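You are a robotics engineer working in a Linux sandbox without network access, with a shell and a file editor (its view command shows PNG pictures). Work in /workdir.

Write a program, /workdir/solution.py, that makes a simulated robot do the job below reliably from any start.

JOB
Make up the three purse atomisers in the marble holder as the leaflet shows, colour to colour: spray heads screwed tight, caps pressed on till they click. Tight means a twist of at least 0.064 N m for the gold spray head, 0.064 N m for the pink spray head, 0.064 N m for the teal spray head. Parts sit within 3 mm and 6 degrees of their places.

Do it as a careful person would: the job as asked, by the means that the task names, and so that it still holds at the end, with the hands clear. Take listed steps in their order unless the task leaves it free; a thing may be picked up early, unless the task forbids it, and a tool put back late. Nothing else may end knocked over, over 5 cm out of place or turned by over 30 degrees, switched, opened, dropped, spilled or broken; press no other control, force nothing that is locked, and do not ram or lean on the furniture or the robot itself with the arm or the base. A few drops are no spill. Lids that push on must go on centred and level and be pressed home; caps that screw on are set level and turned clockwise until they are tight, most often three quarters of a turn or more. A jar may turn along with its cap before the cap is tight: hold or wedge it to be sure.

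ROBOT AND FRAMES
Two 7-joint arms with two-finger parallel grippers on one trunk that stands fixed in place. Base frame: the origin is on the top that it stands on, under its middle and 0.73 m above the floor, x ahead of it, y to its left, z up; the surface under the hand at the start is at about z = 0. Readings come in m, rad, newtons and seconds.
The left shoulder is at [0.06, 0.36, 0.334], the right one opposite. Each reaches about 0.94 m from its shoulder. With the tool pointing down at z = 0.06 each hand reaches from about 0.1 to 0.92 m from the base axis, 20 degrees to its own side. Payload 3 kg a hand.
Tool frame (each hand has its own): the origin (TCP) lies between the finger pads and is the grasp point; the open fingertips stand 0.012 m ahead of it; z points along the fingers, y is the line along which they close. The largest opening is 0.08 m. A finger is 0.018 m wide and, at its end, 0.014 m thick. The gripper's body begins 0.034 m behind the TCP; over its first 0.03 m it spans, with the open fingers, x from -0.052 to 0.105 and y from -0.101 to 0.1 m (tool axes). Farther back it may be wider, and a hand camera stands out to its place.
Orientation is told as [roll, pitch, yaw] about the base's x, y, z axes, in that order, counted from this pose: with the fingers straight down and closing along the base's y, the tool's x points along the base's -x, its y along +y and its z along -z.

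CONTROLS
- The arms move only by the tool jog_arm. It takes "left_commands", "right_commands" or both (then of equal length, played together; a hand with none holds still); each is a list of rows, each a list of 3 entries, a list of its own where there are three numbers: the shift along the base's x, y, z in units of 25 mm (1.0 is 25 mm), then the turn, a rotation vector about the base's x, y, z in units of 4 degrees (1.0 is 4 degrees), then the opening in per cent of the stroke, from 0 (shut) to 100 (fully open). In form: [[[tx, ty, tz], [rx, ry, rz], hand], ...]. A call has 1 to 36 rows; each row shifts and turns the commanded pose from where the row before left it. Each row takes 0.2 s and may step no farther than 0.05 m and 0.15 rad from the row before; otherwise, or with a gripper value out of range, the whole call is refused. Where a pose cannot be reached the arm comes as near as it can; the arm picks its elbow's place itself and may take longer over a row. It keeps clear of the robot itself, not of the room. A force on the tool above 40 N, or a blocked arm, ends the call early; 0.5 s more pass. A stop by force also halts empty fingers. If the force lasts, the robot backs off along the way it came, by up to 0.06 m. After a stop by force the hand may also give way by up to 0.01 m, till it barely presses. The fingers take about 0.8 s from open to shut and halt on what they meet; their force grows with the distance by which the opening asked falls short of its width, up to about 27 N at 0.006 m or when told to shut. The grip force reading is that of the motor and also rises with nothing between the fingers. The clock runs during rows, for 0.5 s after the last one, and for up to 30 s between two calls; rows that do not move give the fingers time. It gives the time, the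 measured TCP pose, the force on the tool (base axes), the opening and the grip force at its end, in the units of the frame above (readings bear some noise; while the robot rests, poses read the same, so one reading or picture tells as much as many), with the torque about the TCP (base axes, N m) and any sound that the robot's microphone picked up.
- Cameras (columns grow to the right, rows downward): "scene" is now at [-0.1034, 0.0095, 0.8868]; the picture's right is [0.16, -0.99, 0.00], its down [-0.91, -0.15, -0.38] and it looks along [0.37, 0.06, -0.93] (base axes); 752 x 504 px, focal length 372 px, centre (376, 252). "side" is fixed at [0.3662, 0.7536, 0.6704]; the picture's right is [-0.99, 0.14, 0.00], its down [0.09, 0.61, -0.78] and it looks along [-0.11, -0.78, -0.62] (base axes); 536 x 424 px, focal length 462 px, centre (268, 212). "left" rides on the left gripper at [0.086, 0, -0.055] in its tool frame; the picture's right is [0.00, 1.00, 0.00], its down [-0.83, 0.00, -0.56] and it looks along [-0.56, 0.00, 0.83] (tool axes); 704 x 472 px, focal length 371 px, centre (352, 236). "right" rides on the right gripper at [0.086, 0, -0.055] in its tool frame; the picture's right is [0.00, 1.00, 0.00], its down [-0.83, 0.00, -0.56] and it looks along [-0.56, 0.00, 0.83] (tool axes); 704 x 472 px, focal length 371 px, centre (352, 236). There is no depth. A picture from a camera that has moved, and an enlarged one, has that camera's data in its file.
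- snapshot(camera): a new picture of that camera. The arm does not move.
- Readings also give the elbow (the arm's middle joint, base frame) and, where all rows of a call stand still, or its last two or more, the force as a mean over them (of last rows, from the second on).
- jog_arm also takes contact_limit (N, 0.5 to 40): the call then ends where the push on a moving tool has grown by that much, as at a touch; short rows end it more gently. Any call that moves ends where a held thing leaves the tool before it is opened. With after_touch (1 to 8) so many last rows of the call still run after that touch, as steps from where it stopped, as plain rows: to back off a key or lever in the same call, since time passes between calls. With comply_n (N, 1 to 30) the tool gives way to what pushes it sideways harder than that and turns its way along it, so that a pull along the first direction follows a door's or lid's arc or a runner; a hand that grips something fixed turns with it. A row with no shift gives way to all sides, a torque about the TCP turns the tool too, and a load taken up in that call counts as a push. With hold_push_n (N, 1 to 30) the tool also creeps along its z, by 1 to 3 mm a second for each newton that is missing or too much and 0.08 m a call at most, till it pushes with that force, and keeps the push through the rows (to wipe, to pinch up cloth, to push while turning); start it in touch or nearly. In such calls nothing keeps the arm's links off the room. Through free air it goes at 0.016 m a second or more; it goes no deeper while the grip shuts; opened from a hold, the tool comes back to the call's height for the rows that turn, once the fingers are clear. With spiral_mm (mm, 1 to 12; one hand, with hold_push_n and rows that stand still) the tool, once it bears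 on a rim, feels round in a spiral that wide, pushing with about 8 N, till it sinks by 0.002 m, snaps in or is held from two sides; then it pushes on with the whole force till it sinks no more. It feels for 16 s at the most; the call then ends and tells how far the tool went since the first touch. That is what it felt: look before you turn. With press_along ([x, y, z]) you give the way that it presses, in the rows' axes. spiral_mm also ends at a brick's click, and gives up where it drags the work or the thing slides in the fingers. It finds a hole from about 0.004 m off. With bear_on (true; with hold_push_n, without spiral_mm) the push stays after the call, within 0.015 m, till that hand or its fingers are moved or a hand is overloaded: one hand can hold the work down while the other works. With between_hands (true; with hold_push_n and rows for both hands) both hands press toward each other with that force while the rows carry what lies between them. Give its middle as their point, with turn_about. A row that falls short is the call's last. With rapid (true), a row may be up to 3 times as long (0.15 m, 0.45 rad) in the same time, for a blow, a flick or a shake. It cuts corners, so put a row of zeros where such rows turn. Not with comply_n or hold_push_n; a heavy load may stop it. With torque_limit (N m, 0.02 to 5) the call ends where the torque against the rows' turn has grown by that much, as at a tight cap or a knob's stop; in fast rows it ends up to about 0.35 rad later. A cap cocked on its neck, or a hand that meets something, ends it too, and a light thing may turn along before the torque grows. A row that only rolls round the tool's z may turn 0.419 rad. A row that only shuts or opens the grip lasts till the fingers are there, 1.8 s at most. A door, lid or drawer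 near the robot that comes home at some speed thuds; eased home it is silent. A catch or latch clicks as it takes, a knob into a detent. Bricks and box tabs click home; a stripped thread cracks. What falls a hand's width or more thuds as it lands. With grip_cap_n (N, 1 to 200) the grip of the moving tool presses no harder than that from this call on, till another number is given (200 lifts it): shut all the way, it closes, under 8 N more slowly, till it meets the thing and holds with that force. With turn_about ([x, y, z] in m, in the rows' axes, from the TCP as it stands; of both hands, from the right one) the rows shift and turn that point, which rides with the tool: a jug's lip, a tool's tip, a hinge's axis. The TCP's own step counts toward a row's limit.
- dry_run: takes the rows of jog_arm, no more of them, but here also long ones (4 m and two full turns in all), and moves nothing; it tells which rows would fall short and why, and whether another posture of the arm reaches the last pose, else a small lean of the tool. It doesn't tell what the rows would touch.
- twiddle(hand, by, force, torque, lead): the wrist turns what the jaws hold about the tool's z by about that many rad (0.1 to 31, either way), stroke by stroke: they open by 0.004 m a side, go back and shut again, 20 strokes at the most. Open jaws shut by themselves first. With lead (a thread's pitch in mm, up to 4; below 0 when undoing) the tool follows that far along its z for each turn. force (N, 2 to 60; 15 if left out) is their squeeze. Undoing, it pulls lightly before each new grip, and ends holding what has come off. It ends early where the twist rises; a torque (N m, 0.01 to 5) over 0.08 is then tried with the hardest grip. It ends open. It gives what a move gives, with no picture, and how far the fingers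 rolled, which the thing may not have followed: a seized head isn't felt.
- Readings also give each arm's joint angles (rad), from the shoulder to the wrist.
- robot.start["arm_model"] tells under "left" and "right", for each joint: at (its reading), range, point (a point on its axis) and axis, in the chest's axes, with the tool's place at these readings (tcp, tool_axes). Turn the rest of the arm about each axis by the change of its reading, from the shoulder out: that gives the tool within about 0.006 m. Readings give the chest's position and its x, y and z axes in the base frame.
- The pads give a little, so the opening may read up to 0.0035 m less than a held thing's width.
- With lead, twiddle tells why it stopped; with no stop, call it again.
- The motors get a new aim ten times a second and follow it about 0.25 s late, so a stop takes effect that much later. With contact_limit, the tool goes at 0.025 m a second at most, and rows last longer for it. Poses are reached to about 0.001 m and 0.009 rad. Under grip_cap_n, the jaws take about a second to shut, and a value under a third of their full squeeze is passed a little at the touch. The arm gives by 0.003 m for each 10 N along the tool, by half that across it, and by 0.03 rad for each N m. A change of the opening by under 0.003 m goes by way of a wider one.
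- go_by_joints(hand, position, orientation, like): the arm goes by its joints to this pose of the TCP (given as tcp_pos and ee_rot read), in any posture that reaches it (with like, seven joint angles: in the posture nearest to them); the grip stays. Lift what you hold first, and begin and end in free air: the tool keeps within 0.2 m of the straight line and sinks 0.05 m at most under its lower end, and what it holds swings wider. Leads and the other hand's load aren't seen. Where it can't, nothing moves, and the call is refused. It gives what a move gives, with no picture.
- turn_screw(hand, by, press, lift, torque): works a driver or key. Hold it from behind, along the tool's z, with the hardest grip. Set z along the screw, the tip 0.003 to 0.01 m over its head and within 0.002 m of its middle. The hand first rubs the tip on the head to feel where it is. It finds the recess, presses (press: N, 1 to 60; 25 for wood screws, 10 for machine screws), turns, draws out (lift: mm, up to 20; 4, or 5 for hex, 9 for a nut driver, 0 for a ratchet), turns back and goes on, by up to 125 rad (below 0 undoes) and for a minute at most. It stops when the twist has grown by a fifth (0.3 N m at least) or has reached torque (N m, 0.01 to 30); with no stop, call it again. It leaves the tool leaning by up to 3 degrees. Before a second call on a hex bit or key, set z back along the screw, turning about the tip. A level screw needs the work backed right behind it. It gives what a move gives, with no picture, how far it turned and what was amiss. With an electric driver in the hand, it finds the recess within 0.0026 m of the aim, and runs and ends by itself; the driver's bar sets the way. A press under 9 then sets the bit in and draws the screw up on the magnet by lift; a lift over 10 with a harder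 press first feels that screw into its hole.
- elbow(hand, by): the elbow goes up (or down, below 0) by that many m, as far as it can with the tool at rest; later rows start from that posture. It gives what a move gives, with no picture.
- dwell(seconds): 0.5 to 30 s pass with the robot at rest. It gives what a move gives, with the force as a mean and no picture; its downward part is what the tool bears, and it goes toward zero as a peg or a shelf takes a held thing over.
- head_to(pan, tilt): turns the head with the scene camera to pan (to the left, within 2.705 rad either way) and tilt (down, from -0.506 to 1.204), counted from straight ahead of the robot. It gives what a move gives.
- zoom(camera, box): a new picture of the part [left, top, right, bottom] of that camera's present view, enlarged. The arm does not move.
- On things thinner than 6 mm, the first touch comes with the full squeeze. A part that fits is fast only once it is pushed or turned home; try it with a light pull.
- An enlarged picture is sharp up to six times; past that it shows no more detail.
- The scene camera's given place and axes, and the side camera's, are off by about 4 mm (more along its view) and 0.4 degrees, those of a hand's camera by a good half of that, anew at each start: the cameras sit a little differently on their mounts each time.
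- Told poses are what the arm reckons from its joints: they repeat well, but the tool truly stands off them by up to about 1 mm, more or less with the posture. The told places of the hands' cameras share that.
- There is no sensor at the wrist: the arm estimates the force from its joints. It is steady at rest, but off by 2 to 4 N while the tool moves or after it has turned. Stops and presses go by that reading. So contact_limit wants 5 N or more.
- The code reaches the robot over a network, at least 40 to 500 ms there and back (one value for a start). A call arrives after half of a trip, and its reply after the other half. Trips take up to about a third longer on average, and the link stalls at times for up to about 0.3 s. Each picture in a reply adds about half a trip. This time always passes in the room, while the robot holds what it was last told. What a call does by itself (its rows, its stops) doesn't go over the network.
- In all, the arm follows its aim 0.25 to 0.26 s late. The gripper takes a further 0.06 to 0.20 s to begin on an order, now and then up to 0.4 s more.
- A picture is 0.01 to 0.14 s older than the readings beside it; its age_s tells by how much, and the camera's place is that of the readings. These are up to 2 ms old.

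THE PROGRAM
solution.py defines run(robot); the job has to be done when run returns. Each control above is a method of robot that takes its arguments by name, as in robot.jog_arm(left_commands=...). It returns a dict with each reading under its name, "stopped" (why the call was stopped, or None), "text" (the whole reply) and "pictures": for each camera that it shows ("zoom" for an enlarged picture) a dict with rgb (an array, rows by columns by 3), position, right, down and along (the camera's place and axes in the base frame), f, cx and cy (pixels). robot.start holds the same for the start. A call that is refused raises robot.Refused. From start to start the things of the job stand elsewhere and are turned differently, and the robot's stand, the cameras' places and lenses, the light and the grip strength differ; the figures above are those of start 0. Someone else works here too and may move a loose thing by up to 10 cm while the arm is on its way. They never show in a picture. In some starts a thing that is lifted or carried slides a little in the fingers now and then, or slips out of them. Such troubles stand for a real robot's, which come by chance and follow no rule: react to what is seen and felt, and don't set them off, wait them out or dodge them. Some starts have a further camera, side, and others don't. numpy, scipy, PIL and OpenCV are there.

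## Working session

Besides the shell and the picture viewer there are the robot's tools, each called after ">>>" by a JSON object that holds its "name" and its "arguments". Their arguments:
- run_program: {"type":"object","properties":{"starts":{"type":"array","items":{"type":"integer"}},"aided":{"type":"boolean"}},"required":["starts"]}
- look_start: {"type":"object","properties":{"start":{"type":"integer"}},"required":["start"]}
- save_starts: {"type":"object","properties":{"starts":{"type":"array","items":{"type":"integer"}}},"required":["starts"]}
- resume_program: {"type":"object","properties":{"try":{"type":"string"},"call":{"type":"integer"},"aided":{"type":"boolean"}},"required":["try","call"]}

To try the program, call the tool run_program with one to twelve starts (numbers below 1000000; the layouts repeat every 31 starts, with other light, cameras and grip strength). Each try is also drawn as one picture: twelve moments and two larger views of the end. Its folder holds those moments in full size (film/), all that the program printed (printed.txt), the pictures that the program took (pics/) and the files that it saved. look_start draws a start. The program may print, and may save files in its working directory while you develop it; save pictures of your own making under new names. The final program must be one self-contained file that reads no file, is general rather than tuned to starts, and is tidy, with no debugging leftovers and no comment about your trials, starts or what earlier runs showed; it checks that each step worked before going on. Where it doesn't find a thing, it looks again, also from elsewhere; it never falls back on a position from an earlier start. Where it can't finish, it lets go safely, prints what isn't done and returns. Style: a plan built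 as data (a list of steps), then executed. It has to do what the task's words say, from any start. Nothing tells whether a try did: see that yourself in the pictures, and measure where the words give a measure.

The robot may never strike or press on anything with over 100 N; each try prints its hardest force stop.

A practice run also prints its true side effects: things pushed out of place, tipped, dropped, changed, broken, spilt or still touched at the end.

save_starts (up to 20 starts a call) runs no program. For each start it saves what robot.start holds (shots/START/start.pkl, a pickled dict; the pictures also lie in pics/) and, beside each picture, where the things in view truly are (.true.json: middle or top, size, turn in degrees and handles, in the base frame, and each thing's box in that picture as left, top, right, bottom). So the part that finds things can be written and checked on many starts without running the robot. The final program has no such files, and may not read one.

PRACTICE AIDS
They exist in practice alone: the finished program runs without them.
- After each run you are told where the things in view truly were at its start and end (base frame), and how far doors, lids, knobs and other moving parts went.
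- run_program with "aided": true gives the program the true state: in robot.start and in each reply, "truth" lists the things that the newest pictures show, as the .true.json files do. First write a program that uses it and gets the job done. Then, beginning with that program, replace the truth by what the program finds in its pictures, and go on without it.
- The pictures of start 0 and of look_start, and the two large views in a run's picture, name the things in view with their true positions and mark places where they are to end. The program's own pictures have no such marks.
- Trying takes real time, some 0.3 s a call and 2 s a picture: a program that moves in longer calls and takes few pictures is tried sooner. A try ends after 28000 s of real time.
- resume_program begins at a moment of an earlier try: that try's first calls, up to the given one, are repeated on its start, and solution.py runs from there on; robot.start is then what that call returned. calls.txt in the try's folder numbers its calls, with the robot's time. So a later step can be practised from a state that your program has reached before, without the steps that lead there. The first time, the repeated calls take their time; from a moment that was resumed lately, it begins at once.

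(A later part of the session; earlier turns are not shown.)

View /tmp/m.png

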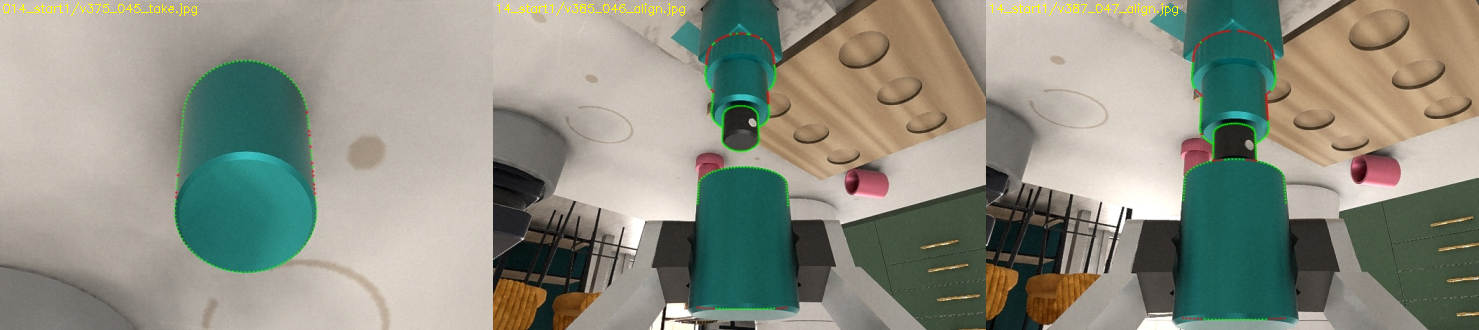

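```bash
cd /workdir && wc -l src/*.py && cat src/a_head.py src/b_shapes.py src/c_views.py
```

```text
   87 src/a_head.py
  142 src/b_shapes.py
  180 src/c_views.py
  247 src/d_find.py
  231 src/e_arm.py
  214 src/f_cell.py
  160 src/g_survey.py
  137 src/h_grips.py
  318 src/i_job.py
 1716 total
"""Makes up three purse atomisers in the marble holder: cases, refills, spray heads, caps.

Shapes of the things are fitted to outlines in the pictures.  The holder serves as the target
on which the cameras are calibrated.  Every move is checked against the model of the table.
"""
import itertools
import re
from dataclasses import dataclass, replace
from functools import cache, cached_property

import cv2
import numpy as np
from scipy.spatial import ConvexHull
from scipy.spatial.transform import Rotation

MM = 0.001
DEG = np.pi / 180
UP = np.array([0.0, 0.0, 1.0])
COLOURS = ("gold", "pink", "teal")


class Trouble(Exception):
    """A step did not go as planned."""


class Slipped(Trouble):
    """A part has left the fingers."""


# ---------------------------------------------------------------- poses (4 x 4 matrices)

def shift(*xyz):
    pose = np.eye(4)
    pose[:3, 3] = np.hstack(xyz)
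    return pose


def turn(*rotvec):
    pose = np.eye(4)
    pose[:3, :3] = cv2.Rodrigues(np.hstack(rotvec).astype(float))[0]
    return pose


def inverse(pose):
    return np.linalg.inv(pose)


def carry(pose, points):
    """Points carried along by a pose, or by a stack of poses."""
    points = np.asarray(points, float)
    if points.ndim == 1:
        return pose[..., :3, :3] @ points + pose[..., :3, 3]
    return points @ np.swapaxes(pose[..., :3, :3], -1, -2) + pose[..., None, :3, 3]


def nudge(six):
    """The pose made of a shift and a rotation vector."""
    return shift(six[:3]) @ turn(six[3:])


def raised(poses, rise):
    poses = np.array(poses)
    poses[..., 2, 3] += rise
    return poses


def turn_between(start, end):
    """Rotation vector, in base axes, from one pose's orientation to the other's."""
    change = end[..., :3, :3] @ np.swapaxes(start[..., :3, :3], -1, -2)
    return Rotation.from_matrix(change).as_rotvec()


def length(vectors):
    return np.linalg.norm(vectors, axis=-1)


def tilt(pose):
    return np.arccos(np.clip(pose[2, 2], -1, 1))


def heading(vector):
    return np.arctan2(vector[1], vector[0])


FINGERS_DOWN = turn(0, np.pi, 0)


# ---------------------------------------------------------------- shapes of the things

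class Patch:
    """A flat convex mark on a face that looks along the thing's z axis (or against it)."""
    solid = False

    def __init__(self, paint, corners, facing=1):
        self.paint, self.corners, self.facing = paint, np.asarray(corners, float), facing


class Solid:
    """A convex body with a paint."""
    solid = True

    def __init__(self, paint, corners):
        self.paint, self.corners = paint, corners
        self.planes = np.unique(ConvexHull(corners).equations.round(7), axis=0)

    def entry(self, eye, points):
        """Where the rays from eye enter the body (1 is at their point; inf if they miss)."""
        rate = (points - eye) @ self.planes[:, :3].T
        rate[np.abs(rate) < 1e-12] = 1e-12
        share = -(self.planes[:, :3] @ eye + self.planes[:, 3]) / rate
        enters = np.where(rate < 0, share, 0).max(axis=1)
        leaves = np.where(rate > 0, share, np.inf).min(axis=1)
        return np.where(enters < leaves, enters, np.inf)


class Block(Solid):
    """A box from its extents in mm, with bevelled edges, set in a frame."""

    def __init__(self, paint, x, y, z, bevel=0.0, frame=np.eye(4)):
        extents = np.array([x, y, z]) * MM
        self.half = np.abs(extents[:, 1] - extents[:, 0]) / 2
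        middle = frame @ shift(extents.mean(axis=1))
        self.inward = inverse(middle)
        signs = np.array(list(itertools.product((-1, 1), repeat=3)))
        corners = np.vstack([signs * (self.half - bevel * MM * (1 - axis)) for axis in np.eye(3)])
        super().__init__(paint, carry(middle, np.unique(corners, axis=0)))

    def distance(self, points):
        over = np.abs(carry(self.inward, points)) - self.half
        return length(np.maximum(over, 0)) + np.minimum(over.max(axis=-1), 0)


class Drum(Solid):
    """A cylinder about the z axis from its measures in mm, with bevelled rims."""

    def __init__(self, paint, radius, low, high, low_bevel=0.0, high_bevel=0.0):
        self.radius, self.low, self.high = radius * MM, low * MM, high * MM
        rings = [circle(radius - low_bevel, low), circle(radius, low + low_bevel),
                 circle(radius, high - high_bevel), circle(radius - high_bevel, high)]
        super().__init__(paint, np.unique(np.vstack(rings), axis=0))

    def distance(self, points):
        out = length(points[..., :2]) - self.radius
        past = np.maximum(self.low - points[..., 2], points[..., 2] - self.high)
        return np.hypot(np.maximum(out, 0), np.maximum(past, 0)) + np.minimum(np.maximum(out, past), 0)


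def circle(radius, z, count=36):
    angles = np.arange(count) * 2 * np.pi / count
    return np.c_[radius * np.cos(angles), radius * np.sin(angles), np.full(count, z)] * MM


def oblong(x, y, width, depth, z):
    return np.array([[x + a * width / 2, y + b * depth / 2, z] for a in (-1, 1) for b in (-1, 1)]) * MM


SOCKETS = {"gold": (-62, 8), "pink": (0, 8), "teal": (62, 8)}
SHEET = turn(-30 * DEG, 0, 0)


@cache
def shape_of(kind, colour=None):
    """The pieces of a thing; its origin is the middle of its underside."""
    if kind == "case":
        return (Block(colour, (-13.83, 13.83), (-13.83, 13.83), (0, 59.9), 1.1),
                Drum("silver", 12, 59.9, 70, 0, 0.5), Patch("hollow", circle(10.1, 70)))
    if kind == "refill":
        return Drum("amber", 8.42, 0, 70.5, 0.8), Drum("silver", 8.3, 70.5, 80.1, 0, 1.1), Drum(None, 2, 80.1, 84)
    if kind == "head":
        return (Drum(colour, 15, 0, 11.6, 0.4, 1), Drum(colour, 11.3, 11.6, 32.1, 0, 1.1),
                Drum("black", 6.8, 32.1, 44.3, 0, 1.1))
    if kind == "cap":
        return (Drum(colour, 15, 0, 37, 0.4, 1),)
    if kind == "holder":
        return (Block(None, (-100, 100), (-42, 42), (0, 30)),
                *(Patch("hollow", oblong(x, y, 29, 29, 30)) for x, y in SOCKETS.values()),
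                *(Patch(name, oblong(x, -24, 30, 16, 30.2)) for name, (x, _) in SOCKETS.items()))
    if kind == "board":
        return (Block("wood", (-85, 85), (-85, 85), (0, 16)),)
    if kind == "leaflet":
        return (Block(None, (-213, 213), (-4, 12), (0, 305), frame=SHEET),
                Block(None, (-150, 150), (120, 195), (0, 200)))
    if kind == "mast":
        return (Drum(None, 50, 0, 75), Block(None, (-90, 80), (-26, 26), (75, 110)),
                Block(None, (-22, 22), (-22, 22), (0, 850), 8, shift(0, 0, 0.1) @ turn(0, -13 * DEG, 0)))
    if kind == "arm foot":
        return Block(None, (-155, 20), (-97, 97), (0, 60)), Drum(None, 102, 0, 205, 0, 25)
    return (Block(None, (-30, 30), (-80, 80), (-100, -30)),)      # an obstacle, where a hand was stopped


def fingers_shape(opening):
    """The two fingers in the tool's frame, a little enlarged."""
    gap = opening / MM / 2
    return [block for side in (-1, 1) for block in (
        Block(None, (-10.5, 10.5), (side * (gap - 1), side * (gap + 17)), (-8, 13.5)),
        Block(None, (-12, 12), (side * (gap + 6), side * (gap + 28)), (-34, -8)))]


class Thing:
    """Something on the table, or in a hand, at a pose."""

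    def __init__(self, kind, colour, pose, shape=None):
        self.kind, self.colour, self.pose = kind, colour, pose
        self.view = None        # the picture in which it was found
        self.shape = shape or shape_of(kind, colour)
        self.solids = [piece for piece in self.shape if piece.solid]
        self.corners = np.vstack([piece.corners for piece in self.solids])
        self.own_middle = (self.corners.min(axis=0) + self.corners.max(axis=0)) / 2
        self.radius = length(self.corners - self.own_middle).max()

    @property
    def middle(self):
        return carry(self.pose, self.own_middle)

    def distance(self, points):
        points = carry(inverse(self.pose), points)
        return np.min([piece.distance(points) for piece in self.solids], axis=0)

    def hides(self, eye, points):
        """Which of the points lie behind this thing, seen from eye."""
        rays = points - eye
        hidden = length(np.cross(rays, self.middle - eye)) < self.radius * length(rays)
        if hidden.any():
            inward = inverse(self.pose)
            entries = [piece.entry(carry(inward, eye), carry(inward, points[hidden])) for piece in self.solids]
            hidden[hidden] = np.min(entries, axis=0) < 1
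        return hidden


# ---------------------------------------------------------------- pictures and outline fitting

HUES = {"gold": 43 * DEG, "amber": 37 * DEG, "wood": 33 * DEG, "pink": -14 * DEG, "teal": 180 * DEG}


class View:
    """A picture with its camera (x right, y down, z along) and the things that ride with it."""

    def __init__(self, picture, mount=np.eye(4), white=np.ones(3), riders=()):
        self.rgb, self.white, self.riders = picture["rgb"], white, list(riders)
        self.f = picture["f"]
        self.centre = np.array([picture["cx"], picture["cy"]]) - 0.5
        self.size = np.array(self.rgb.shape[1::-1])
        self.told = shift(picture["position"])
        axes = np.array([picture["right"], picture["down"], picture["along"]]).T
        self.told[:3, :3] = Rotation.from_matrix(axes).as_matrix()
        self.pose = self.told @ mount
        self.scale = self.f / self.pose[2, 3]       # pixels to the metre on the table, roughly

    def flatten(self, seen):
        """Pixels of points given in the camera's frame."""
        return self.centre + self.f * seen[..., :2] / np.maximum(seen[..., 2:], 1e-3)

    def pixels(self, points):
        return self.flatten(carry(inverse(self.pose), points))

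    def point_at(self, pixel, height):
        """The point at that height which shows at the pixel."""
        ray = self.pose[:3, :3] @ np.r_[(np.asarray(pixel) - self.centre) / self.f, 1]
        return self.pose[:3, 3] + ray * (height - self.pose[2, 3]) / ray[2]

    @cached_property
    def tones(self):
        """Per pixel: two coordinates of tint (zero for grey) and the log of the brightness."""
        smooth = cv2.GaussianBlur(self.rgb.astype(np.float32), (0, 0), 0.7)
        red, green, blue = cv2.split(smooth / self.white.astype(np.float32))
        bright = np.maximum(np.maximum(red, green), blue) + 8
        return cv2.merge([(red - (green + blue) / 2) / bright, 0.866 * (green - blue) / bright,
                          np.log(bright)])


def sample(image, pixels):
    """The image between its pixels; pixels is an array of rows x columns x 2."""
    return cv2.remap(image, pixels.astype(np.float32), None, cv2.INTER_LINEAR,
                     borderMode=cv2.BORDER_REPLICATE)


def white_of(rgb):
    """The colour cast of a picture that mostly shows grey things."""
    pixels = cv2.blur(rgb.astype(np.float32), (5, 5))[::5, ::5].reshape(-1, 3)
    pixels = pixels[(pixels.min(axis=1) > 30) & (pixels.max(axis=1) < 250)]
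    casts = pixels / pixels.mean(axis=1, keepdims=True)
    white = np.median(casts, axis=0)
    for _ in range(3):
        off = length(casts - white)
        white = casts[off <= np.median(off)].mean(axis=0)
    return white


def outline(view, shape, seen, others):
    """The visible outline of a shape whose pose in the camera's frame is `seen`.

    Gives points in the shape's frame, outward normals in the picture, and each point's paint.
    """
    eye = inverse(seen)[:3, 3]
    found = [(np.zeros((0, 3)), np.zeros((0, 2)), np.zeros(0, str))]
    for piece in shape:
        corners = carry(seen, piece.corners)
        turned_away = not piece.solid and (eye[2] - piece.corners[0, 2]) * piece.facing < 0.2 * length(eye)
        if piece.paint is None or turned_away or corners[:, 2].min() < 0.02:
            continue
        flat = view.flatten(corners)
        order = cv2.convexHull(flat.astype(np.float32), returnPoints=False)[:, 0]
        order = np.r_[order, order[0]]
        sides = np.diff(flat[order], axis=0)
        run = np.r_[0, np.cumsum(length(sides))]
        count = int(np.clip(run[-1] / 3, 12, 140))
        at = (np.arange(count) + 0.5) * run[-1] / count
        points = np.column_stack([np.interp(at, run, piece.corners[order, k]) for k in range(3)])
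        along = sides[np.searchsorted(run, at) - 1]
        normals = np.c_[along[:, 1], -along[:, 0]] / length(along)[:, None]
        keep, paints = np.ones(count, bool), np.full(count, piece.paint, "U8")
        for other in shape:
            if other is not piece and other.solid:
                entry = other.entry(eye, points)
                keep &= np.isinf(entry) if other.paint == piece.paint else entry > 1 - 0.6 * MM / length(eye)
                if piece.paint == "silver":     # it shows best as the end of the colour behind it
                    paints[np.isfinite(entry)] = other.paint
                    normals[np.isfinite(entry)] *= -1
        found.append((points[keep], normals[keep], paints[keep]))
    points, normals, paints = (np.concatenate(column) for column in zip(*found))
    flat = view.flatten(carry(seen, points))
    keep = np.all((flat > 4) & (flat < view.size - 5), axis=1)
    placed = carry(view.pose @ seen, points)
    for other in [*others, *view.riders]:
        keep[keep] = ~other.hides(view.pose[:3, 3], placed[keep])
    return points[keep], normals[keep], paints[keep]


def find_edges(view, flat, normals, paints, reach):
    """For each outline point the offset (px) of the best edge along its normal, and its strength."""
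    offsets = np.arange(-np.ceil(reach) - 2, np.ceil(reach) + 3)
    lines = flat[:, None] + offsets[:, None] * normals[:, None]
    across = (normals[:, ::-1] * (1, -1))[:, None]
    tones = sum(sample(view.tones, lines + side * across) for side in (-1.3, 0, 1.3)) / 3
    tint, light = length(tones[..., :2]), tones[..., 2]
    tint_rise, light_rise = tint[:, 2:] - tint[:, :-2], light[:, 2:] - light[:, :-2]
    strength = np.maximum(tint_rise, 0) + 0.25 * np.abs(light_rise)
    for paint in np.unique(paints):
        rows = paints == paint
        if paint in HUES:
            like, unlike = np.moveaxis(tones[rows, :, :2] @ turn(0, 0, HUES[paint])[:2, :2], -1, 0)
            own = np.maximum(like - np.abs(unlike), 0)
            if paint == "amber":        # it is evenly bright, which tells it from gold in the shade
                own *= np.clip(1.15 + light[rows] - np.median(light[rows, 0]), 0, 1)
            strength[rows] = own[:, :-2] - own[:, 2:]
        elif paint == "hollow":
            strength[rows] = 0.4 * light_rise[rows]
        elif paint == "black":
            strength[rows] = (tint_rise + 0.4 * light_rise)[rows]
    before, middle, after = strength[:, :-2], strength[:, 1:-1], strength[:, 2:]
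    peaks = np.where((middle >= before) & (middle >= after), middle, 0)
    places = offsets[2:-2] + np.clip(0.5 * (after - before) / np.maximum(2 * middle - before - after, 1e-6), -1, 1)
    merit = np.tanh(peaks / 0.2) * (1 - 0.5 * np.abs(offsets[2:-2]) / offsets[-1])
    best = np.arange(len(flat)), merit.argmax(axis=1)
    return places[best], peaks[best]


def fit_outline(shape, views, place, spread, reach, others=()):
    """Finds the unknowns for which the shape's outline lies on edges of all the views.

    place(x) gives the shape's pose in each camera's frame; x is expected within `spread` of
    zero, and edges within `reach` (m).  Gives x and, per view, the share of the outline matched.
    """
    spread = np.asarray(spread, float)
    x = np.zeros(len(spread))
    shares = [0.0] * len(views)
    for narrowing in (1, 1, 0.6, 0.35, 0.2, 0.1, 0, 0):
        marks = []
        for k, (view, seen) in enumerate(zip(views, place(x * spread))):
            points, normals, paints = outline(view, shape, seen, others)
            if len(points) >= 12:
                scale = view.f / carry(seen, points)[:, 2].mean()
                window = max(3, narrowing * reach * scale, 0.5 * MM * scale)
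                flat = view.flatten(carry(seen, points))
                offsets, strength = find_edges(view, flat, normals, paints, window)
                trust = np.clip((strength - 0.025) / 0.08, 0, 1)
                marks.append((k, points, normals, flat + offsets[:, None] * normals, trust, window))
        if not marks:
            break

        def misses(guess):
            poses = place(guess * spread)
            return [np.sum((views[k].flatten(carry(poses[k], points)) - edges) * normals, axis=1) / window
                    for k, points, normals, edges, _, window in marks]

        trust = np.concatenate([mark[4] for mark in marks])
        miss = np.concatenate(misses(x))
        slopes = np.column_stack([(np.concatenate(misses(x + 1e-3 * axis)) - miss) / 1e-3
                                  for axis in np.eye(len(x))])
        step = np.zeros(len(x))
        for width in (1.0, 0.5, 0.3, 0.25, 0.25):
            weights = 4 * trust / (1 + ((miss + slopes @ step) / width) ** 2) ** 2
            step = -np.linalg.solve(slopes.T * weights @ slopes + np.eye(len(x)), slopes.T * weights @ miss + x)
        x = x + step
        for (k, _, normals, _, trust, _), miss in zip(marks, misses(x)):
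            parallel = np.sum(normals @ normals.T > 0.9, axis=1)        # short ends count more than long sides
            shares[k] = np.average((np.abs(miss) < 0.5) & (trust > 0.1), weights=parallel ** -0.7)
    return x * spread, shares


def fit_pose(shape, pose, views, frame, spread, reach, others=()):
    """Refines a pose that may be off by `spread` (3 shifts, 3 turns) in the given frame."""
    cameras = [inverse(view.pose) @ frame for view in views]
    within = inverse(frame) @ pose
    x, shares = fit_outline(shape, views, lambda x: [camera @ nudge(x) @ within for camera in cameras],
                            spread, reach, others)
    return frame @ nudge(x) @ within, shares
```

```bash
cd /workdir && cat src/d_find.py src/e_arm.py
```

```text
# ---------------------------------------------------------------- finding things in a picture

TINTS = {"gold": (41, 17, 0.35, 2), "pink": (-13, 22, 0.2, 2), "teal": (180, 30, 0.25, 2),
         "wood": (33, 14, 0.16, 0.35)}       # hue, its tolerance, least and most saturation
LEAFLET_SPOTS = {"pink": [(-22, 83), (-22, 103), (-22, 63), (127, 67), (-47, 199), (-149, 84)],
                 "gold": [(-54, 115), (-54, 75), (85, 67), (-69, 207), (-170, 92)],
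                 "teal": [(12, 91), (12, 51), (170, 67), (-25, 190), (-127, 76)]}
RESTING_TILTS = {"case": (0, 68, 90, 180), "refill": (0, 75, 90), "head": (0, 101), "cap": (0, 65, 90)}
TABLE_TILTS = {"case": (0, 90, 180), "refill": (0, 90), "head": (0, 101), "cap": (0, 90, 180)}
REFILL_HOLE = 4 * MM        # height of the floor of the holes in the refills' board
LOOSE = (6 * MM, 6 * MM, 4 * MM, 12 * DEG, 12 * DEG, 12 * DEG)
STANDING = (6 * MM, 6 * MM, 4 * MM, 0.3 * DEG, 0.3 * DEG, 10 * DEG)
FLAT = (6 * MM, 6 * MM, 0.15 * MM, 0.1 * DEG, 0.1 * DEG, 5 * DEG)


def in_work_area(point):
    return (point[..., 0] > -0.12) & (point[..., 0] < 0.72) & (np.abs(point[..., 1]) < 0.55)


def paint_maps(view):
    """For each paint, where the picture shows it (1) and where not (0)."""
    first, second, light = cv2.split(view.tones)
    tint, hue = cv2.cartToPolar(first, second, angleInDegrees=True)
    maps = {paint: (np.abs((hue - own + 180) % 360 - 180) < within) & (tint > least) & (tint < most)
            for paint, (own, within, least, most) in TINTS.items()}
    coarse = np.clip(light[::4, ::4] * 40, 0, 255).astype(np.uint8)
    ground = cv2.resize(cv2.medianBlur(coarse, 41), light.shape[::-1]) / 40
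    maps["black"] = (light < ground - 0.4) & (tint < 0.25)
    maps["hollow"] = light < ground - 0.3
    glitter = cv2.blur(np.abs(light - cv2.blur(light, (5, 5))), (5, 5))
    maps["silver"] = (tint < 0.17) * np.where((glitter > 0.025) | (light > ground + 0.2), 1, 0.45)
    maps["amber"] = maps["gold"]
    return {paint: where.astype(np.float32) for paint, where in maps.items()}


def paint_over(image, view, thing, value, origin=(0, 0)):
    """Fills the thing's pieces, the farthest first; value(piece) gives each one's filling."""
    seen = inverse(view.pose) @ thing.pose
    eye = inverse(seen)[:3, 3]
    top_first = eye[2] < thing.solids[0].corners[:, 2].max()
    for piece in thing.solids[::-1] if top_first else thing.shape:
        corners = carry(seen, piece.corners)
        if corners[:, 2].min() > 0.02:
            hull = cv2.convexHull(np.round((view.flatten(corners) - origin) * 8).astype(np.int32))
            cv2.fillConvexPoly(image, hull, value(piece), shift=3)


def covered(view, things, margin):
    """The pixels that show one of the things, or lie within a margin (px) of them."""
    mask = np.zeros(view.rgb.shape[:2], np.uint8)
    for thing in things:
        paint_over(mask, view, thing, lambda piece: 1)
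    return cv2.dilate(mask, np.ones((2 * margin + 1,) * 2, np.uint8)) > 0


def match_pattern(view, pattern):
    """The pose on the table at which a pattern, given as (map, points) pairs, scores best."""
    maps = [cv2.GaussianBlur(where, (0, 0), view.scale * 2.7 * MM) for where, _ in pattern]
    anchor = pattern[0][1][0]

    def poses_at(guesses):
        poses = np.tile(np.eye(4), (len(guesses), 1, 1))
        poses[:, :3, :3] = Rotation.from_rotvec(guesses[:, 2:] * UP).as_matrix()
        poses[:, :2, 3] = guesses[:, :2] - (poses[:, :3, :3] @ anchor)[:, :2]
        return poses

    def scores(guesses):
        poses = poses_at(guesses)
        values = [sample(where, view.pixels(carry(poses, points))) for where, (_, points) in zip(maps, pattern)]
        return np.hstack(values).mean(axis=1) * in_work_area(poses[:, :3, 3])

    spacing = max(2, int(view.scale * 5.5 * MM))
    pixels = np.argwhere(maps[0][::spacing, ::spacing] > 0.4)[:, ::-1] * spacing
    if not len(pixels):
        return np.eye(4), 0.0
    places = np.array([view.point_at(pixel, anchor[2])[:2] for pixel in pixels[:20000]])
    tried = [np.c_[places, np.full(len(places), yaw)] for yaw in np.arange(0, 360, 3) * DEG]
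    best = np.vstack(tried)[np.concatenate([scores(guesses) for guesses in tried]).argmax()]
    for step in (2, 1, 0.5):
        guesses = best + np.array(list(itertools.product(range(-3, 4), repeat=3))) * step * (MM, MM, DEG / 2)
        best = guesses[scores(guesses).argmax()]
    return poses_at(best[None])[0], scores(best[None])[0]


def find_leaflet(view, maps):
    pattern = [(maps[colour], carry(SHEET, [(x * MM, 0, z * MM) for x, z in spots]))
               for colour, spots in LEAFLET_SPOTS.items()]
    pose, score = match_pattern(view, pattern)
    return Thing("leaflet", None, pose) if score > 0.5 else None


def find_holder(view, maps, filled):
    """The holder, by its three labels and by the sockets that are not yet filled."""
    grey = 1 - np.max([maps[paint] for paint in (*TINTS, "black")], axis=0)
    pattern = [(maps[colour], oblong(SOCKETS[colour][0], -24, 18, 5, 30)) for colour in ("pink", "gold", "teal")]
    pattern += [(maps[colour if colour in filled else "hollow"], oblong(*SOCKETS[colour], 16, 16, 30))
                for colour in COLOURS]
    pattern += [(grey, oblong(0, 0, width, 60, 30)) for width in (62, 180)]
    pose, score = match_pattern(view, pattern)
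    return Thing("holder", None, pose) if score > 0.6 else None


def find_boards(view, maps):
    boards, wood = [], maps["wood"].copy()
    rim = np.vstack([oblong(0, 0, *sides, 0) for share in (0.3, 0.85) for sides in ((1, share), (share, 1))])
    while True:
        inside = np.vstack([np.zeros(3), rim * 100, rim * 162]) + 0.014 * UP
        pose, score = match_pattern(view, [(wood, inside), (1 - wood, rim * 182 + 0.01 * UP)])
        if score < 0.7:
            return boards
        boards.append(Thing("board", None, pose))
        wood[covered(view, boards[-1:], 3)] = 0


def resting_turns(kind):
    for lean in RESTING_TILTS[kind]:
        span = 360 if lean % 180 else 90 if kind == "case" else 1
        for yaw in range(0, span, 10):
            yield turn(0, 0, yaw * DEG) @ turn(0, lean * DEG, 0)


def rest_at(part, view, pixel, supports):
    """Puts the part's middle on the pixel's ray, as low as the table and the supports allow."""
    part.pose = shift(-part.middle) @ part.pose
    corners = carry(part.pose, part.corners)
    height = -corners[:, 2].min()
    if part.kind == "refill" and tilt(part.pose) < 10 * DEG:
        height, supports = height + REFILL_HOLE, []
    while any(thing.distance(corners + view.point_at(pixel, height)).min() < -4 * MM for thing in supports):
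        height += 2 * MM
    part.pose = shift(view.point_at(pixel, height)) @ part.pose


def evidence(view, maps, part, reach):
    """How many pixels speak for the part, less those against it, for shifts up to reach (px)."""
    flat = view.pixels(carry(part.pose, part.corners))
    origin = np.floor(flat.min(axis=0))
    size = (flat.max(axis=0) - origin).astype(int) + 2
    numbers = {piece.paint: number for number, piece in enumerate(part.solids, 1) if piece.paint}
    drawn = np.zeros(size[::-1], np.uint8)
    paint_over(drawn, view, part, lambda piece: numbers.get(piece.paint, 0), origin)
    total = 0
    for paint, number in numbers.items():
        window = cv2.getRectSubPix(maps[paint], tuple(map(int, size + 2 * reach)), tuple(origin + (size - 1) / 2))
        total = total + cv2.matchTemplate(2 * window - 1, (drawn == number).astype(np.float32), cv2.TM_CCORR)
    return total, np.count_nonzero(drawn)


def refit(part, views, others, reach=4 * MM):
    """Refines the pose of a resting part; gives the share of its outline matched in the first view."""
    level = abs(part.pose[2, 2]) > np.cos(4 * DEG)
    part.pose, shares = fit_pose(part.shape, part.pose, views, shift(part.middle),
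                                 STANDING if level else LOOSE, reach, others)
    if not level and part.kind != "case":       # a round part is told with its y axis level
        part.pose = part.pose @ turn(0, 0, heading(-part.pose[2]))
    return shares[0]


def pin_down(part, view, others):
    """Fits a part that seems to rest on the table anew, with the tilt and the height that follow."""
    lean = min(TABLE_TILTS[part.kind], key=lambda lean: abs(lean * DEG - tilt(part.pose)))
    pose = turn(0, 0, heading(part.pose[:, 2 if lean % 180 else 0])) @ turn(0, lean * DEG, 0)
    floor = REFILL_HOLE if part.kind == "refill" and lean == 0 else 0
    middle = carry(pose, part.own_middle)
    height = floor + middle[2] - carry(pose, part.corners)[:, 2].min()
    if abs(lean * DEG - tilt(part.pose)) < 7 * DEG and abs(height - part.middle[2]) < 4.5 * MM:
        spins = [pose @ turn(0, 0, spin * DEG) for spin in range(0, 360, 90)]
        pose = min(spins, key=lambda spin: length(turn_between(spin, part.pose)))
        place = view.point_at(view.pixels(part.middle), height)
        part.pose = fit_pose(part.shape, shift(place - middle) @ pose, [view], shift(place), FLAT, 2 * MM, others)[0]


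def facing(part, view):
    """From 1, if the view is straight onto the part's top, to -1, if onto its underside."""
    eye = carry(inverse(part.pose), view.pose[:3, 3]) - part.own_middle
    return eye[2] / length(eye)


def set_cap_way(cap, view):
    """Turns a cap's pose end for end if the end that shows is not the expected one."""
    top_shows = facing(cap, view) > 0
    face = np.array([circle(radius, 37 * top_shows) for radius in (3, 6, 8, 10)])
    dim, bright = np.percentile(sample(view.tones, view.pixels(carry(cap.pose, face)))[..., 2], (5, 95))
    print("cap way", cap.colour, round(facing(cap, view), 2), round(bright - dim, 2))  #DBG
    if top_shows == (bright - dim > 0.25):      # the top is even, the hollow is not
        cap.pose = cap.pose @ shift(cap.own_middle) @ turn(np.pi, 0, 0) @ shift(-cap.own_middle)


def explain_blob(view, maps, pixel, reach, wanted, supports):
    """The wanted part that best explains the colour round a pixel, and how well it does."""
    best, best_merit = None, 0.0
    for kind, colour in wanted:
        guesses = []
        for pose in resting_turns(kind):
            part = Thing(kind, colour, pose)
            rest_at(part, view, pixel, [])
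            _, most, _, where = cv2.minMaxLoc(evidence(view, maps, part, reach)[0])
            guesses.append((most, part, pixel + where - reach))
        guesses.sort(key=lambda guess: -guess[0])
        for most, part, where in guesses[:3]:
            if most > 0:
                rest_at(part, view, where, supports)
                share = refit(part, [view], supports)
                total, area = evidence(view, maps, part, 0)
                merit = share * (1 + total[0, 0] / area) / 2 * (1.05 if tilt(part.pose) < 4 * DEG else 1)
                if merit > best_merit:
                    best, best_merit = part, merit
    return best, best_merit


def find_parts(view, maps, wanted, known, supports):
    """The wanted parts, given as (kind, colour), that show beside the known things."""
    open_pixels = ~covered(view, known, 6)
    found = []
    for colour in COLOURS:
        kinds = sorted({(kind, own) for kind, own in wanted if (own or "gold") == colour}, key=str)
        left = cv2.morphologyEx((maps[colour] * open_pixels).astype(np.uint8), cv2.MORPH_OPEN, np.ones((5, 5)))
        for _ in range(14 if kinds else 0):
            count, blobs, stats, middles = cv2.connectedComponentsWithStats(left)
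            largest = 1 + stats[1:, 4].argmax() if count > 1 else 0
            if not largest or stats[largest, 4] < (view.scale * 9 * MM) ** 2:
                break
            part, merit = None, 0
            if in_work_area(view.point_at(middles[largest], 0.02)):
                reach = int(stats[largest, 2:4].max() / 2)
                part, merit = explain_blob(view, maps, middles[largest], reach, kinds, supports)
            taken = covered(view, [part], 4) if merit > 0.35 else None
            if taken is not None and left[taken].mean() > 0.2:
                found.append((merit, part))
                left[taken] = 0
                maps = {paint: np.where(taken, 0.4 * where, where) for paint, where in maps.items()}
            else:
                left[blobs == largest] = 0
    parts, missing = [], list(wanted)
    for merit, part in sorted(found, key=lambda pair: -pair[0]):
        part.merit = merit  #DBG
        if (part.kind, part.colour) in missing:
            missing.remove((part.kind, part.colour))
            parts.append(part)
            part.view = view
            pin_down(part, view, supports)
            if part.kind == "cap":
                set_cap_way(part, view)
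        else: print("extra", part.kind, part.colour, merit, part.middle)  #DBG
    return parts


# ---------------------------------------------------------------- the arms

HAND_CAMERA = np.array([[0, -0.8275, -0.5614, 0.086], [1, 0, 0, 0], [0, -0.5614, 0.8275, -0.055], [0, 0, 0, 1]])
STROKE = 0.08
UNTWISTED = np.array([9, 9, 2.2, 9, 2.2, 9, 9])     # the joints are not used beyond this


def balls(xs, ys, zs, radius):
    """A grid of balls from measures in mm, as rows of x, y, z, radius."""
    return np.array(list(itertools.product(xs, ys, zs, [radius]))) * MM


def hand_balls(opening):
    """Balls that fill the fingers, the palm, the cameras and the flange, in the tool's frame."""
    gap = opening / MM / 2

    def both(*ys):
        return [side * (gap + y) for side in (-1, 1) for y in ys]

    return np.vstack([
        balls((-5.5, 0, 5.5), both(3.5, 12), (-3, 8.5), 3.5), balls((-4, 4), both(14), (-11,), 6),
        balls((-3, 3), both(18.5), (-21, -30), 8), balls((-11, 11), np.linspace(-93, 93, 19), (-42,), 8),
        balls((0,), np.linspace(-78, 78, 9), (-62,), 26), balls((0,), np.linspace(-74, 74, 7), (-85,), 31),
        balls((-46, -35), (-10, 0, 10), (-49, -62, -77), 7), balls((89,), (-5, 5), (-66,), 19),
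        balls((66,), (0,), (-78,), 10), balls((46,), (0,), (-86,), 12),
        balls((0,), (-55, 0, 55), (-135,), 46)])


def load_balls(part, grasp):
    """Balls that fill a part, in the frame of the tool that holds it."""
    radius, height = length(part.corners[:, :2]).max(), part.corners[:, 2].max()
    along = np.linspace(0.7 * radius, height - 0.7 * radius, 6)
    return np.c_[carry(grasp, along[:, None] * UP), np.full(len(along), radius)]


def swept(hand, angles):
    """The hand's balls at all these angles of roll."""
    return np.vstack([np.c_[carry(turn(0, 0, angle), hand[:, :3]), hand[:, 3]] for angle in angles])


class Chain:
    """Kinematics of one arm; all methods take stacks of postures."""

    def __init__(self, model, chest):
        self.at, self.axes = np.array(model["at"]), np.array(model["axis"])
        self.axes /= length(self.axes)[:, None]
        self.low, self.high = np.clip(np.array(model["range"]).T, -UNTWISTED, UNTWISTED)
        self.points = np.array(model["point"]) + chest
        self.tool = shift(np.array(model["tcp"]) + chest)
        self.tool[:3, :3] = Rotation.from_matrix(np.array(model["tool_axes"]).T).as_matrix()
        self.cross = np.array([np.cross(np.eye(3), axis) for axis in self.axes])
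        _, shoulder, upper, elbow, _, wrist, flange = self.points
        forearm = self.axes[4] * np.sign(self.axes[4] @ (elbow - wrist))
        back = -self.tool[:3, 2]
        body = [(1, shoulder - drop * UP, 0.062) for drop in (0.08, 0.15)]
        body += [(1, shoulder + side * self.axes[1], 0.062) for side in (-0.075, -0.025, 0.025, 0.075)]
        body += [(2, shoulder + share * (upper - shoulder), 0.066) for share in (0.25, 0.45, 0.65, 0.85)]
        body += [(3, elbow + side * self.axes[3], 0.062) for side in (-0.055, 0, 0.055)]
        body += [(4, wrist + way * forearm, 0.06) for way in (0.34, 0.28, 0.22)]
        body += [(5, wrist + way * forearm + side * out * self.axes[5], 0.045)
                 for side in (-1, 1) for way, out in ((0.16, 0.045), (0.11, 0.065), (0.06, 0.075), (0, 0.08))]
        body += [(6, wrist, 0.058)] + [(6, flange + way * back, 0.05) for way in (0.06, 0.1, 0.145)]
        self.ball_links, self.ball_points, self.ball_radii = (np.array(column) for column in zip(*body))

    def links(self, q):
        """How far each of the eight links has moved from the model's posture."""
        angles = (q - self.at)[..., None, None]
        turns = np.eye(3) + np.sin(angles) * self.cross + (1 - np.cos(angles)) * (self.cross @ self.cross)
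        links = np.tile(np.eye(4), (len(q), 8, 1, 1))
        links[:, 1:, :3, :3] = turns
        links[:, 1:, :3, 3] = self.points - (turns @ self.points[..., None])[..., 0]
        for k in range(2, 8):
            links[:, k] = links[:, k - 1] @ links[:, k]
        return links

    def tool_poses(self, q):
        return self.links(q)[:, 7] @ self.tool

    def ball_centres(self, q):
        links = self.links(q)[:, self.ball_links]
        return (links[..., :3, :3] @ self.ball_points[..., None])[..., 0] + links[..., :3, 3]

    def slack(self, q):
        """How far the posture is from the nearest end of a joint's range."""
        return np.minimum(q - self.low, self.high - q).min(axis=-1)

    def strain(self, q):
        """Per joint, the dislike of twisted links and of the ends of the range."""
        return (np.array([0.02, 0.05, 0.15, 0, 0.1, 0, 0]) * q ** 2
                + np.exp((self.low - q) / 0.15) + np.exp((q - self.high) / 0.15))

    def solve(self, goals, q, rounds=12, easing=0):
        """Postures near q for the tool poses, and which of them get there.

        The first `easing` rounds also move the elbow toward less strain.
        """
        for k in range(rounds + easing):
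            links = self.links(q)
            tool = links[:, 7] @ self.tool
            axes = (links[:, :7, :3, :3] @ self.axes[..., None])[..., 0]
            points = (links[:, :7, :3, :3] @ self.points[..., None])[..., 0] + links[:, :7, :3, 3]
            rates = np.concatenate([np.cross(axes, tool[:, None, :3, 3] - points), 0.3 * axes], axis=2)
            jacobian = rates.transpose(0, 2, 1)
            miss = np.c_[goals[..., :3, 3] - tool[:, :3, 3], 0.3 * turn_between(tool, goals)]
            ease = np.clip((self.strain(q - 0.01) - self.strain(q + 0.01)) * 15, -0.15, 0.15) * (k < easing)
            damping = (1e-5 + 0.05 * length(miss) ** 2)[:, None, None] * np.eye(6)
            step = ease + (rates @ np.linalg.solve(jacobian @ rates + damping,
                                                   miss[..., None] - jacobian @ ease[..., None]))[..., 0]
            step /= np.maximum(1, np.abs(step).max(axis=1, keepdims=True) / 0.4)
            q = np.clip(q + step, self.low, self.high)
        return q, (length(miss) < 0.3 * MM) & (self.slack(q) > 0.04)


class Arm:
    """One arm: its newest readings and its plain moves."""

    def __init__(self, robot, side):
        self.robot, self.side = robot, side
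        self.chain = Chain(robot.start["arm_model"][side], np.array(robot.start["chest position"]))
        self.lens = View(robot.start["pictures"][side])
        self.mount, self.white = np.eye(4), np.ones(3)
        self.held = self.grasp = None       # the part in the fingers, and its pose in the tool's frame
        self.heard_click = False
        self.read(robot.start)
        self.asked = self.opening

    def read(self, reply):
        def reading(name):
            return np.array(reply[f"{self.side}_{name}"], float)

        spin = Rotation.from_euler("xyz", reading("ee_rot")).as_rotvec()
        self.pose = shift(reading("tcp_pos")) @ turn(spin) @ FINGERS_DOWN
        self.q, self.opening = reading("joint angles"), float(reading("opening"))
        self.heard_click |= bool(re.search("heard:.*(snap|click)", reply["text"]))
        if self.held and (self.opening < 8 * MM or "left the tool" in reply["text"]):
            self.held = None
            raise Slipped("the part has slipped out of the fingers")
        if self.held:
            self.held.pose = self.pose @ self.grasp
        return reply

    def hold(self, part):
        """Notes that the part, at its present pose, rides with the tool."""
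        self.held, self.grasp = part, inverse(self.pose) @ part.pose

    def balls(self):
        """Balls that fill the hand and what it holds, in the tool's frame."""
        hand = hand_balls(max(self.opening, self.asked))
        return np.vstack([hand, load_balls(self.held, self.grasp)]) if self.held else hand

    def row(self, step=(0, 0, 0), spin=(0, 0, 0)):
        return [[float(v) / 0.025 for v in step], [float(v) / (4 * DEG) for v in spin],
                float(np.clip(100 * self.asked / STROKE, 0, 100))]

    def rows(self, start, goal, stride=0.025):
        """Rows along the straight line between two tool poses."""
        step, spin = goal[:3, 3] - start[:3, 3], turn_between(start, goal)
        count = int(max(length(step) / stride, length(spin) / 0.12)) + 1
        return [self.row(step / count, spin / count)] * count

    def play(self, rows, **options):
        for first in range(0, len(rows), 36):
            reply = self.read(self.robot.jog_arm(**{f"{self.side}_commands": rows[first:first + 36]}, **options))
            if reply["stopped"]:
                break
        return reply

    def jog(self, goal, stride=0.025, **options):
        return self.play(self.rows(self.pose, goal, stride) + [self.row()], **options)

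    def can_reach(self, goal):
        verdict = self.robot.dry_run(**{f"{self.side}_commands": self.rows(self.pose, goal, 0.012)[:36]})["text"]
        if "would fall short" in verdict: print(verdict)  #DBG
        return "would fall short" not in verdict

    def settle(self, goal):
        """Goes to a nearby pose from a little above, since the arm ignores very small steps."""
        above = raised(goal, 3 * MM)
        for _ in range(3):
            self.play(self.rows(self.pose, above) + self.rows(above, goal, 1.6 * MM) + [self.row()])
            if length(goal[:2, 3] - self.pose[:2, 3]) < 0.35 * MM:
                break

    def feel_down(self, way, limit=8, stride=5 * MM):
        """Goes straight down until the way ends or a push is felt; gives the way left over."""
        goal = raised(self.pose, -way)
        self.jog(goal, stride, contact_limit=limit)
        return self.pose[2, 3] - goal[2, 3]

    def set_fingers(self, opening, **options):
        self.asked = opening
        return self.play([self.row()] * 2, **options)

    def swing(self, q):
        """Goes to the posture by the joints or, where that is refused, along the tool's way to it."""
        way = self.chain.tool_poses(np.linspace(self.q, q, 12))
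        angles = Rotation.from_matrix((way[-1] @ FINGERS_DOWN)[:3, :3]).as_euler("xyz")
        try:
            return self.read(self.robot.go_by_joints(hand=self.side, position=way[-1, :3, 3].tolist(),
                                                     orientation=angles.tolist(), like=q.tolist()))
        except self.robot.Refused:
            print("! refused", self.side, q.round(2), self.q, sys.exc_info()[1])  #DBG
            rows = [row for start, end in zip([self.pose, *way[1:]], way[1:]) for row in self.rows(start, end)]
            return self.play(rows + [self.row()])

    def stray(self, q):
        """How far the arm's links are from where they would be in that posture."""
        centres = self.chain.ball_centres(np.array([q, self.q]))
        return max(length(centres[0] - centres[1]).max(), 0.1 * abs(q[6] - self.q[6]))

    def look(self, points=None, margin=0.0):
        """A picture from the hand, enlarged round the points if there are any."""
        if points is None:
            picture = self.robot.snapshot(camera=self.side)["pictures"][self.side]
        else:
            seen = carry(inverse(self.pose @ HAND_CAMERA @ self.mount), points)
            flat = self.lens.flatten(np.vstack([seen - (margin, margin, 0), seen + (margin, margin, 0)]))
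            picture = self.robot.zoom(camera=self.side, box=box_round(flat, self.lens.size))["pictures"]["zoom"]
        camera = dict(zip(("right", "down", "along", "position"), (self.pose @ HAND_CAMERA)[:3].T))
        fingers = Thing("fingers", None, self.pose, fingers_shape(self.opening))
        return View({**picture, **camera}, self.mount, self.white, [fingers])


def box_round(pixels, size, most=4):
    """A box in a picture's proportions round the pixels, to be enlarged at most so many times."""
    low, high = pixels.min(axis=0) - 12, pixels.max(axis=0) + 12
    half = np.clip(((high - low) / size).max(), 1 / most, 1) * size / 2
    middle = np.clip((low + high) / 2, half, size - half)
    return [int(v) for v in np.r_[middle - half, middle + half]]
```

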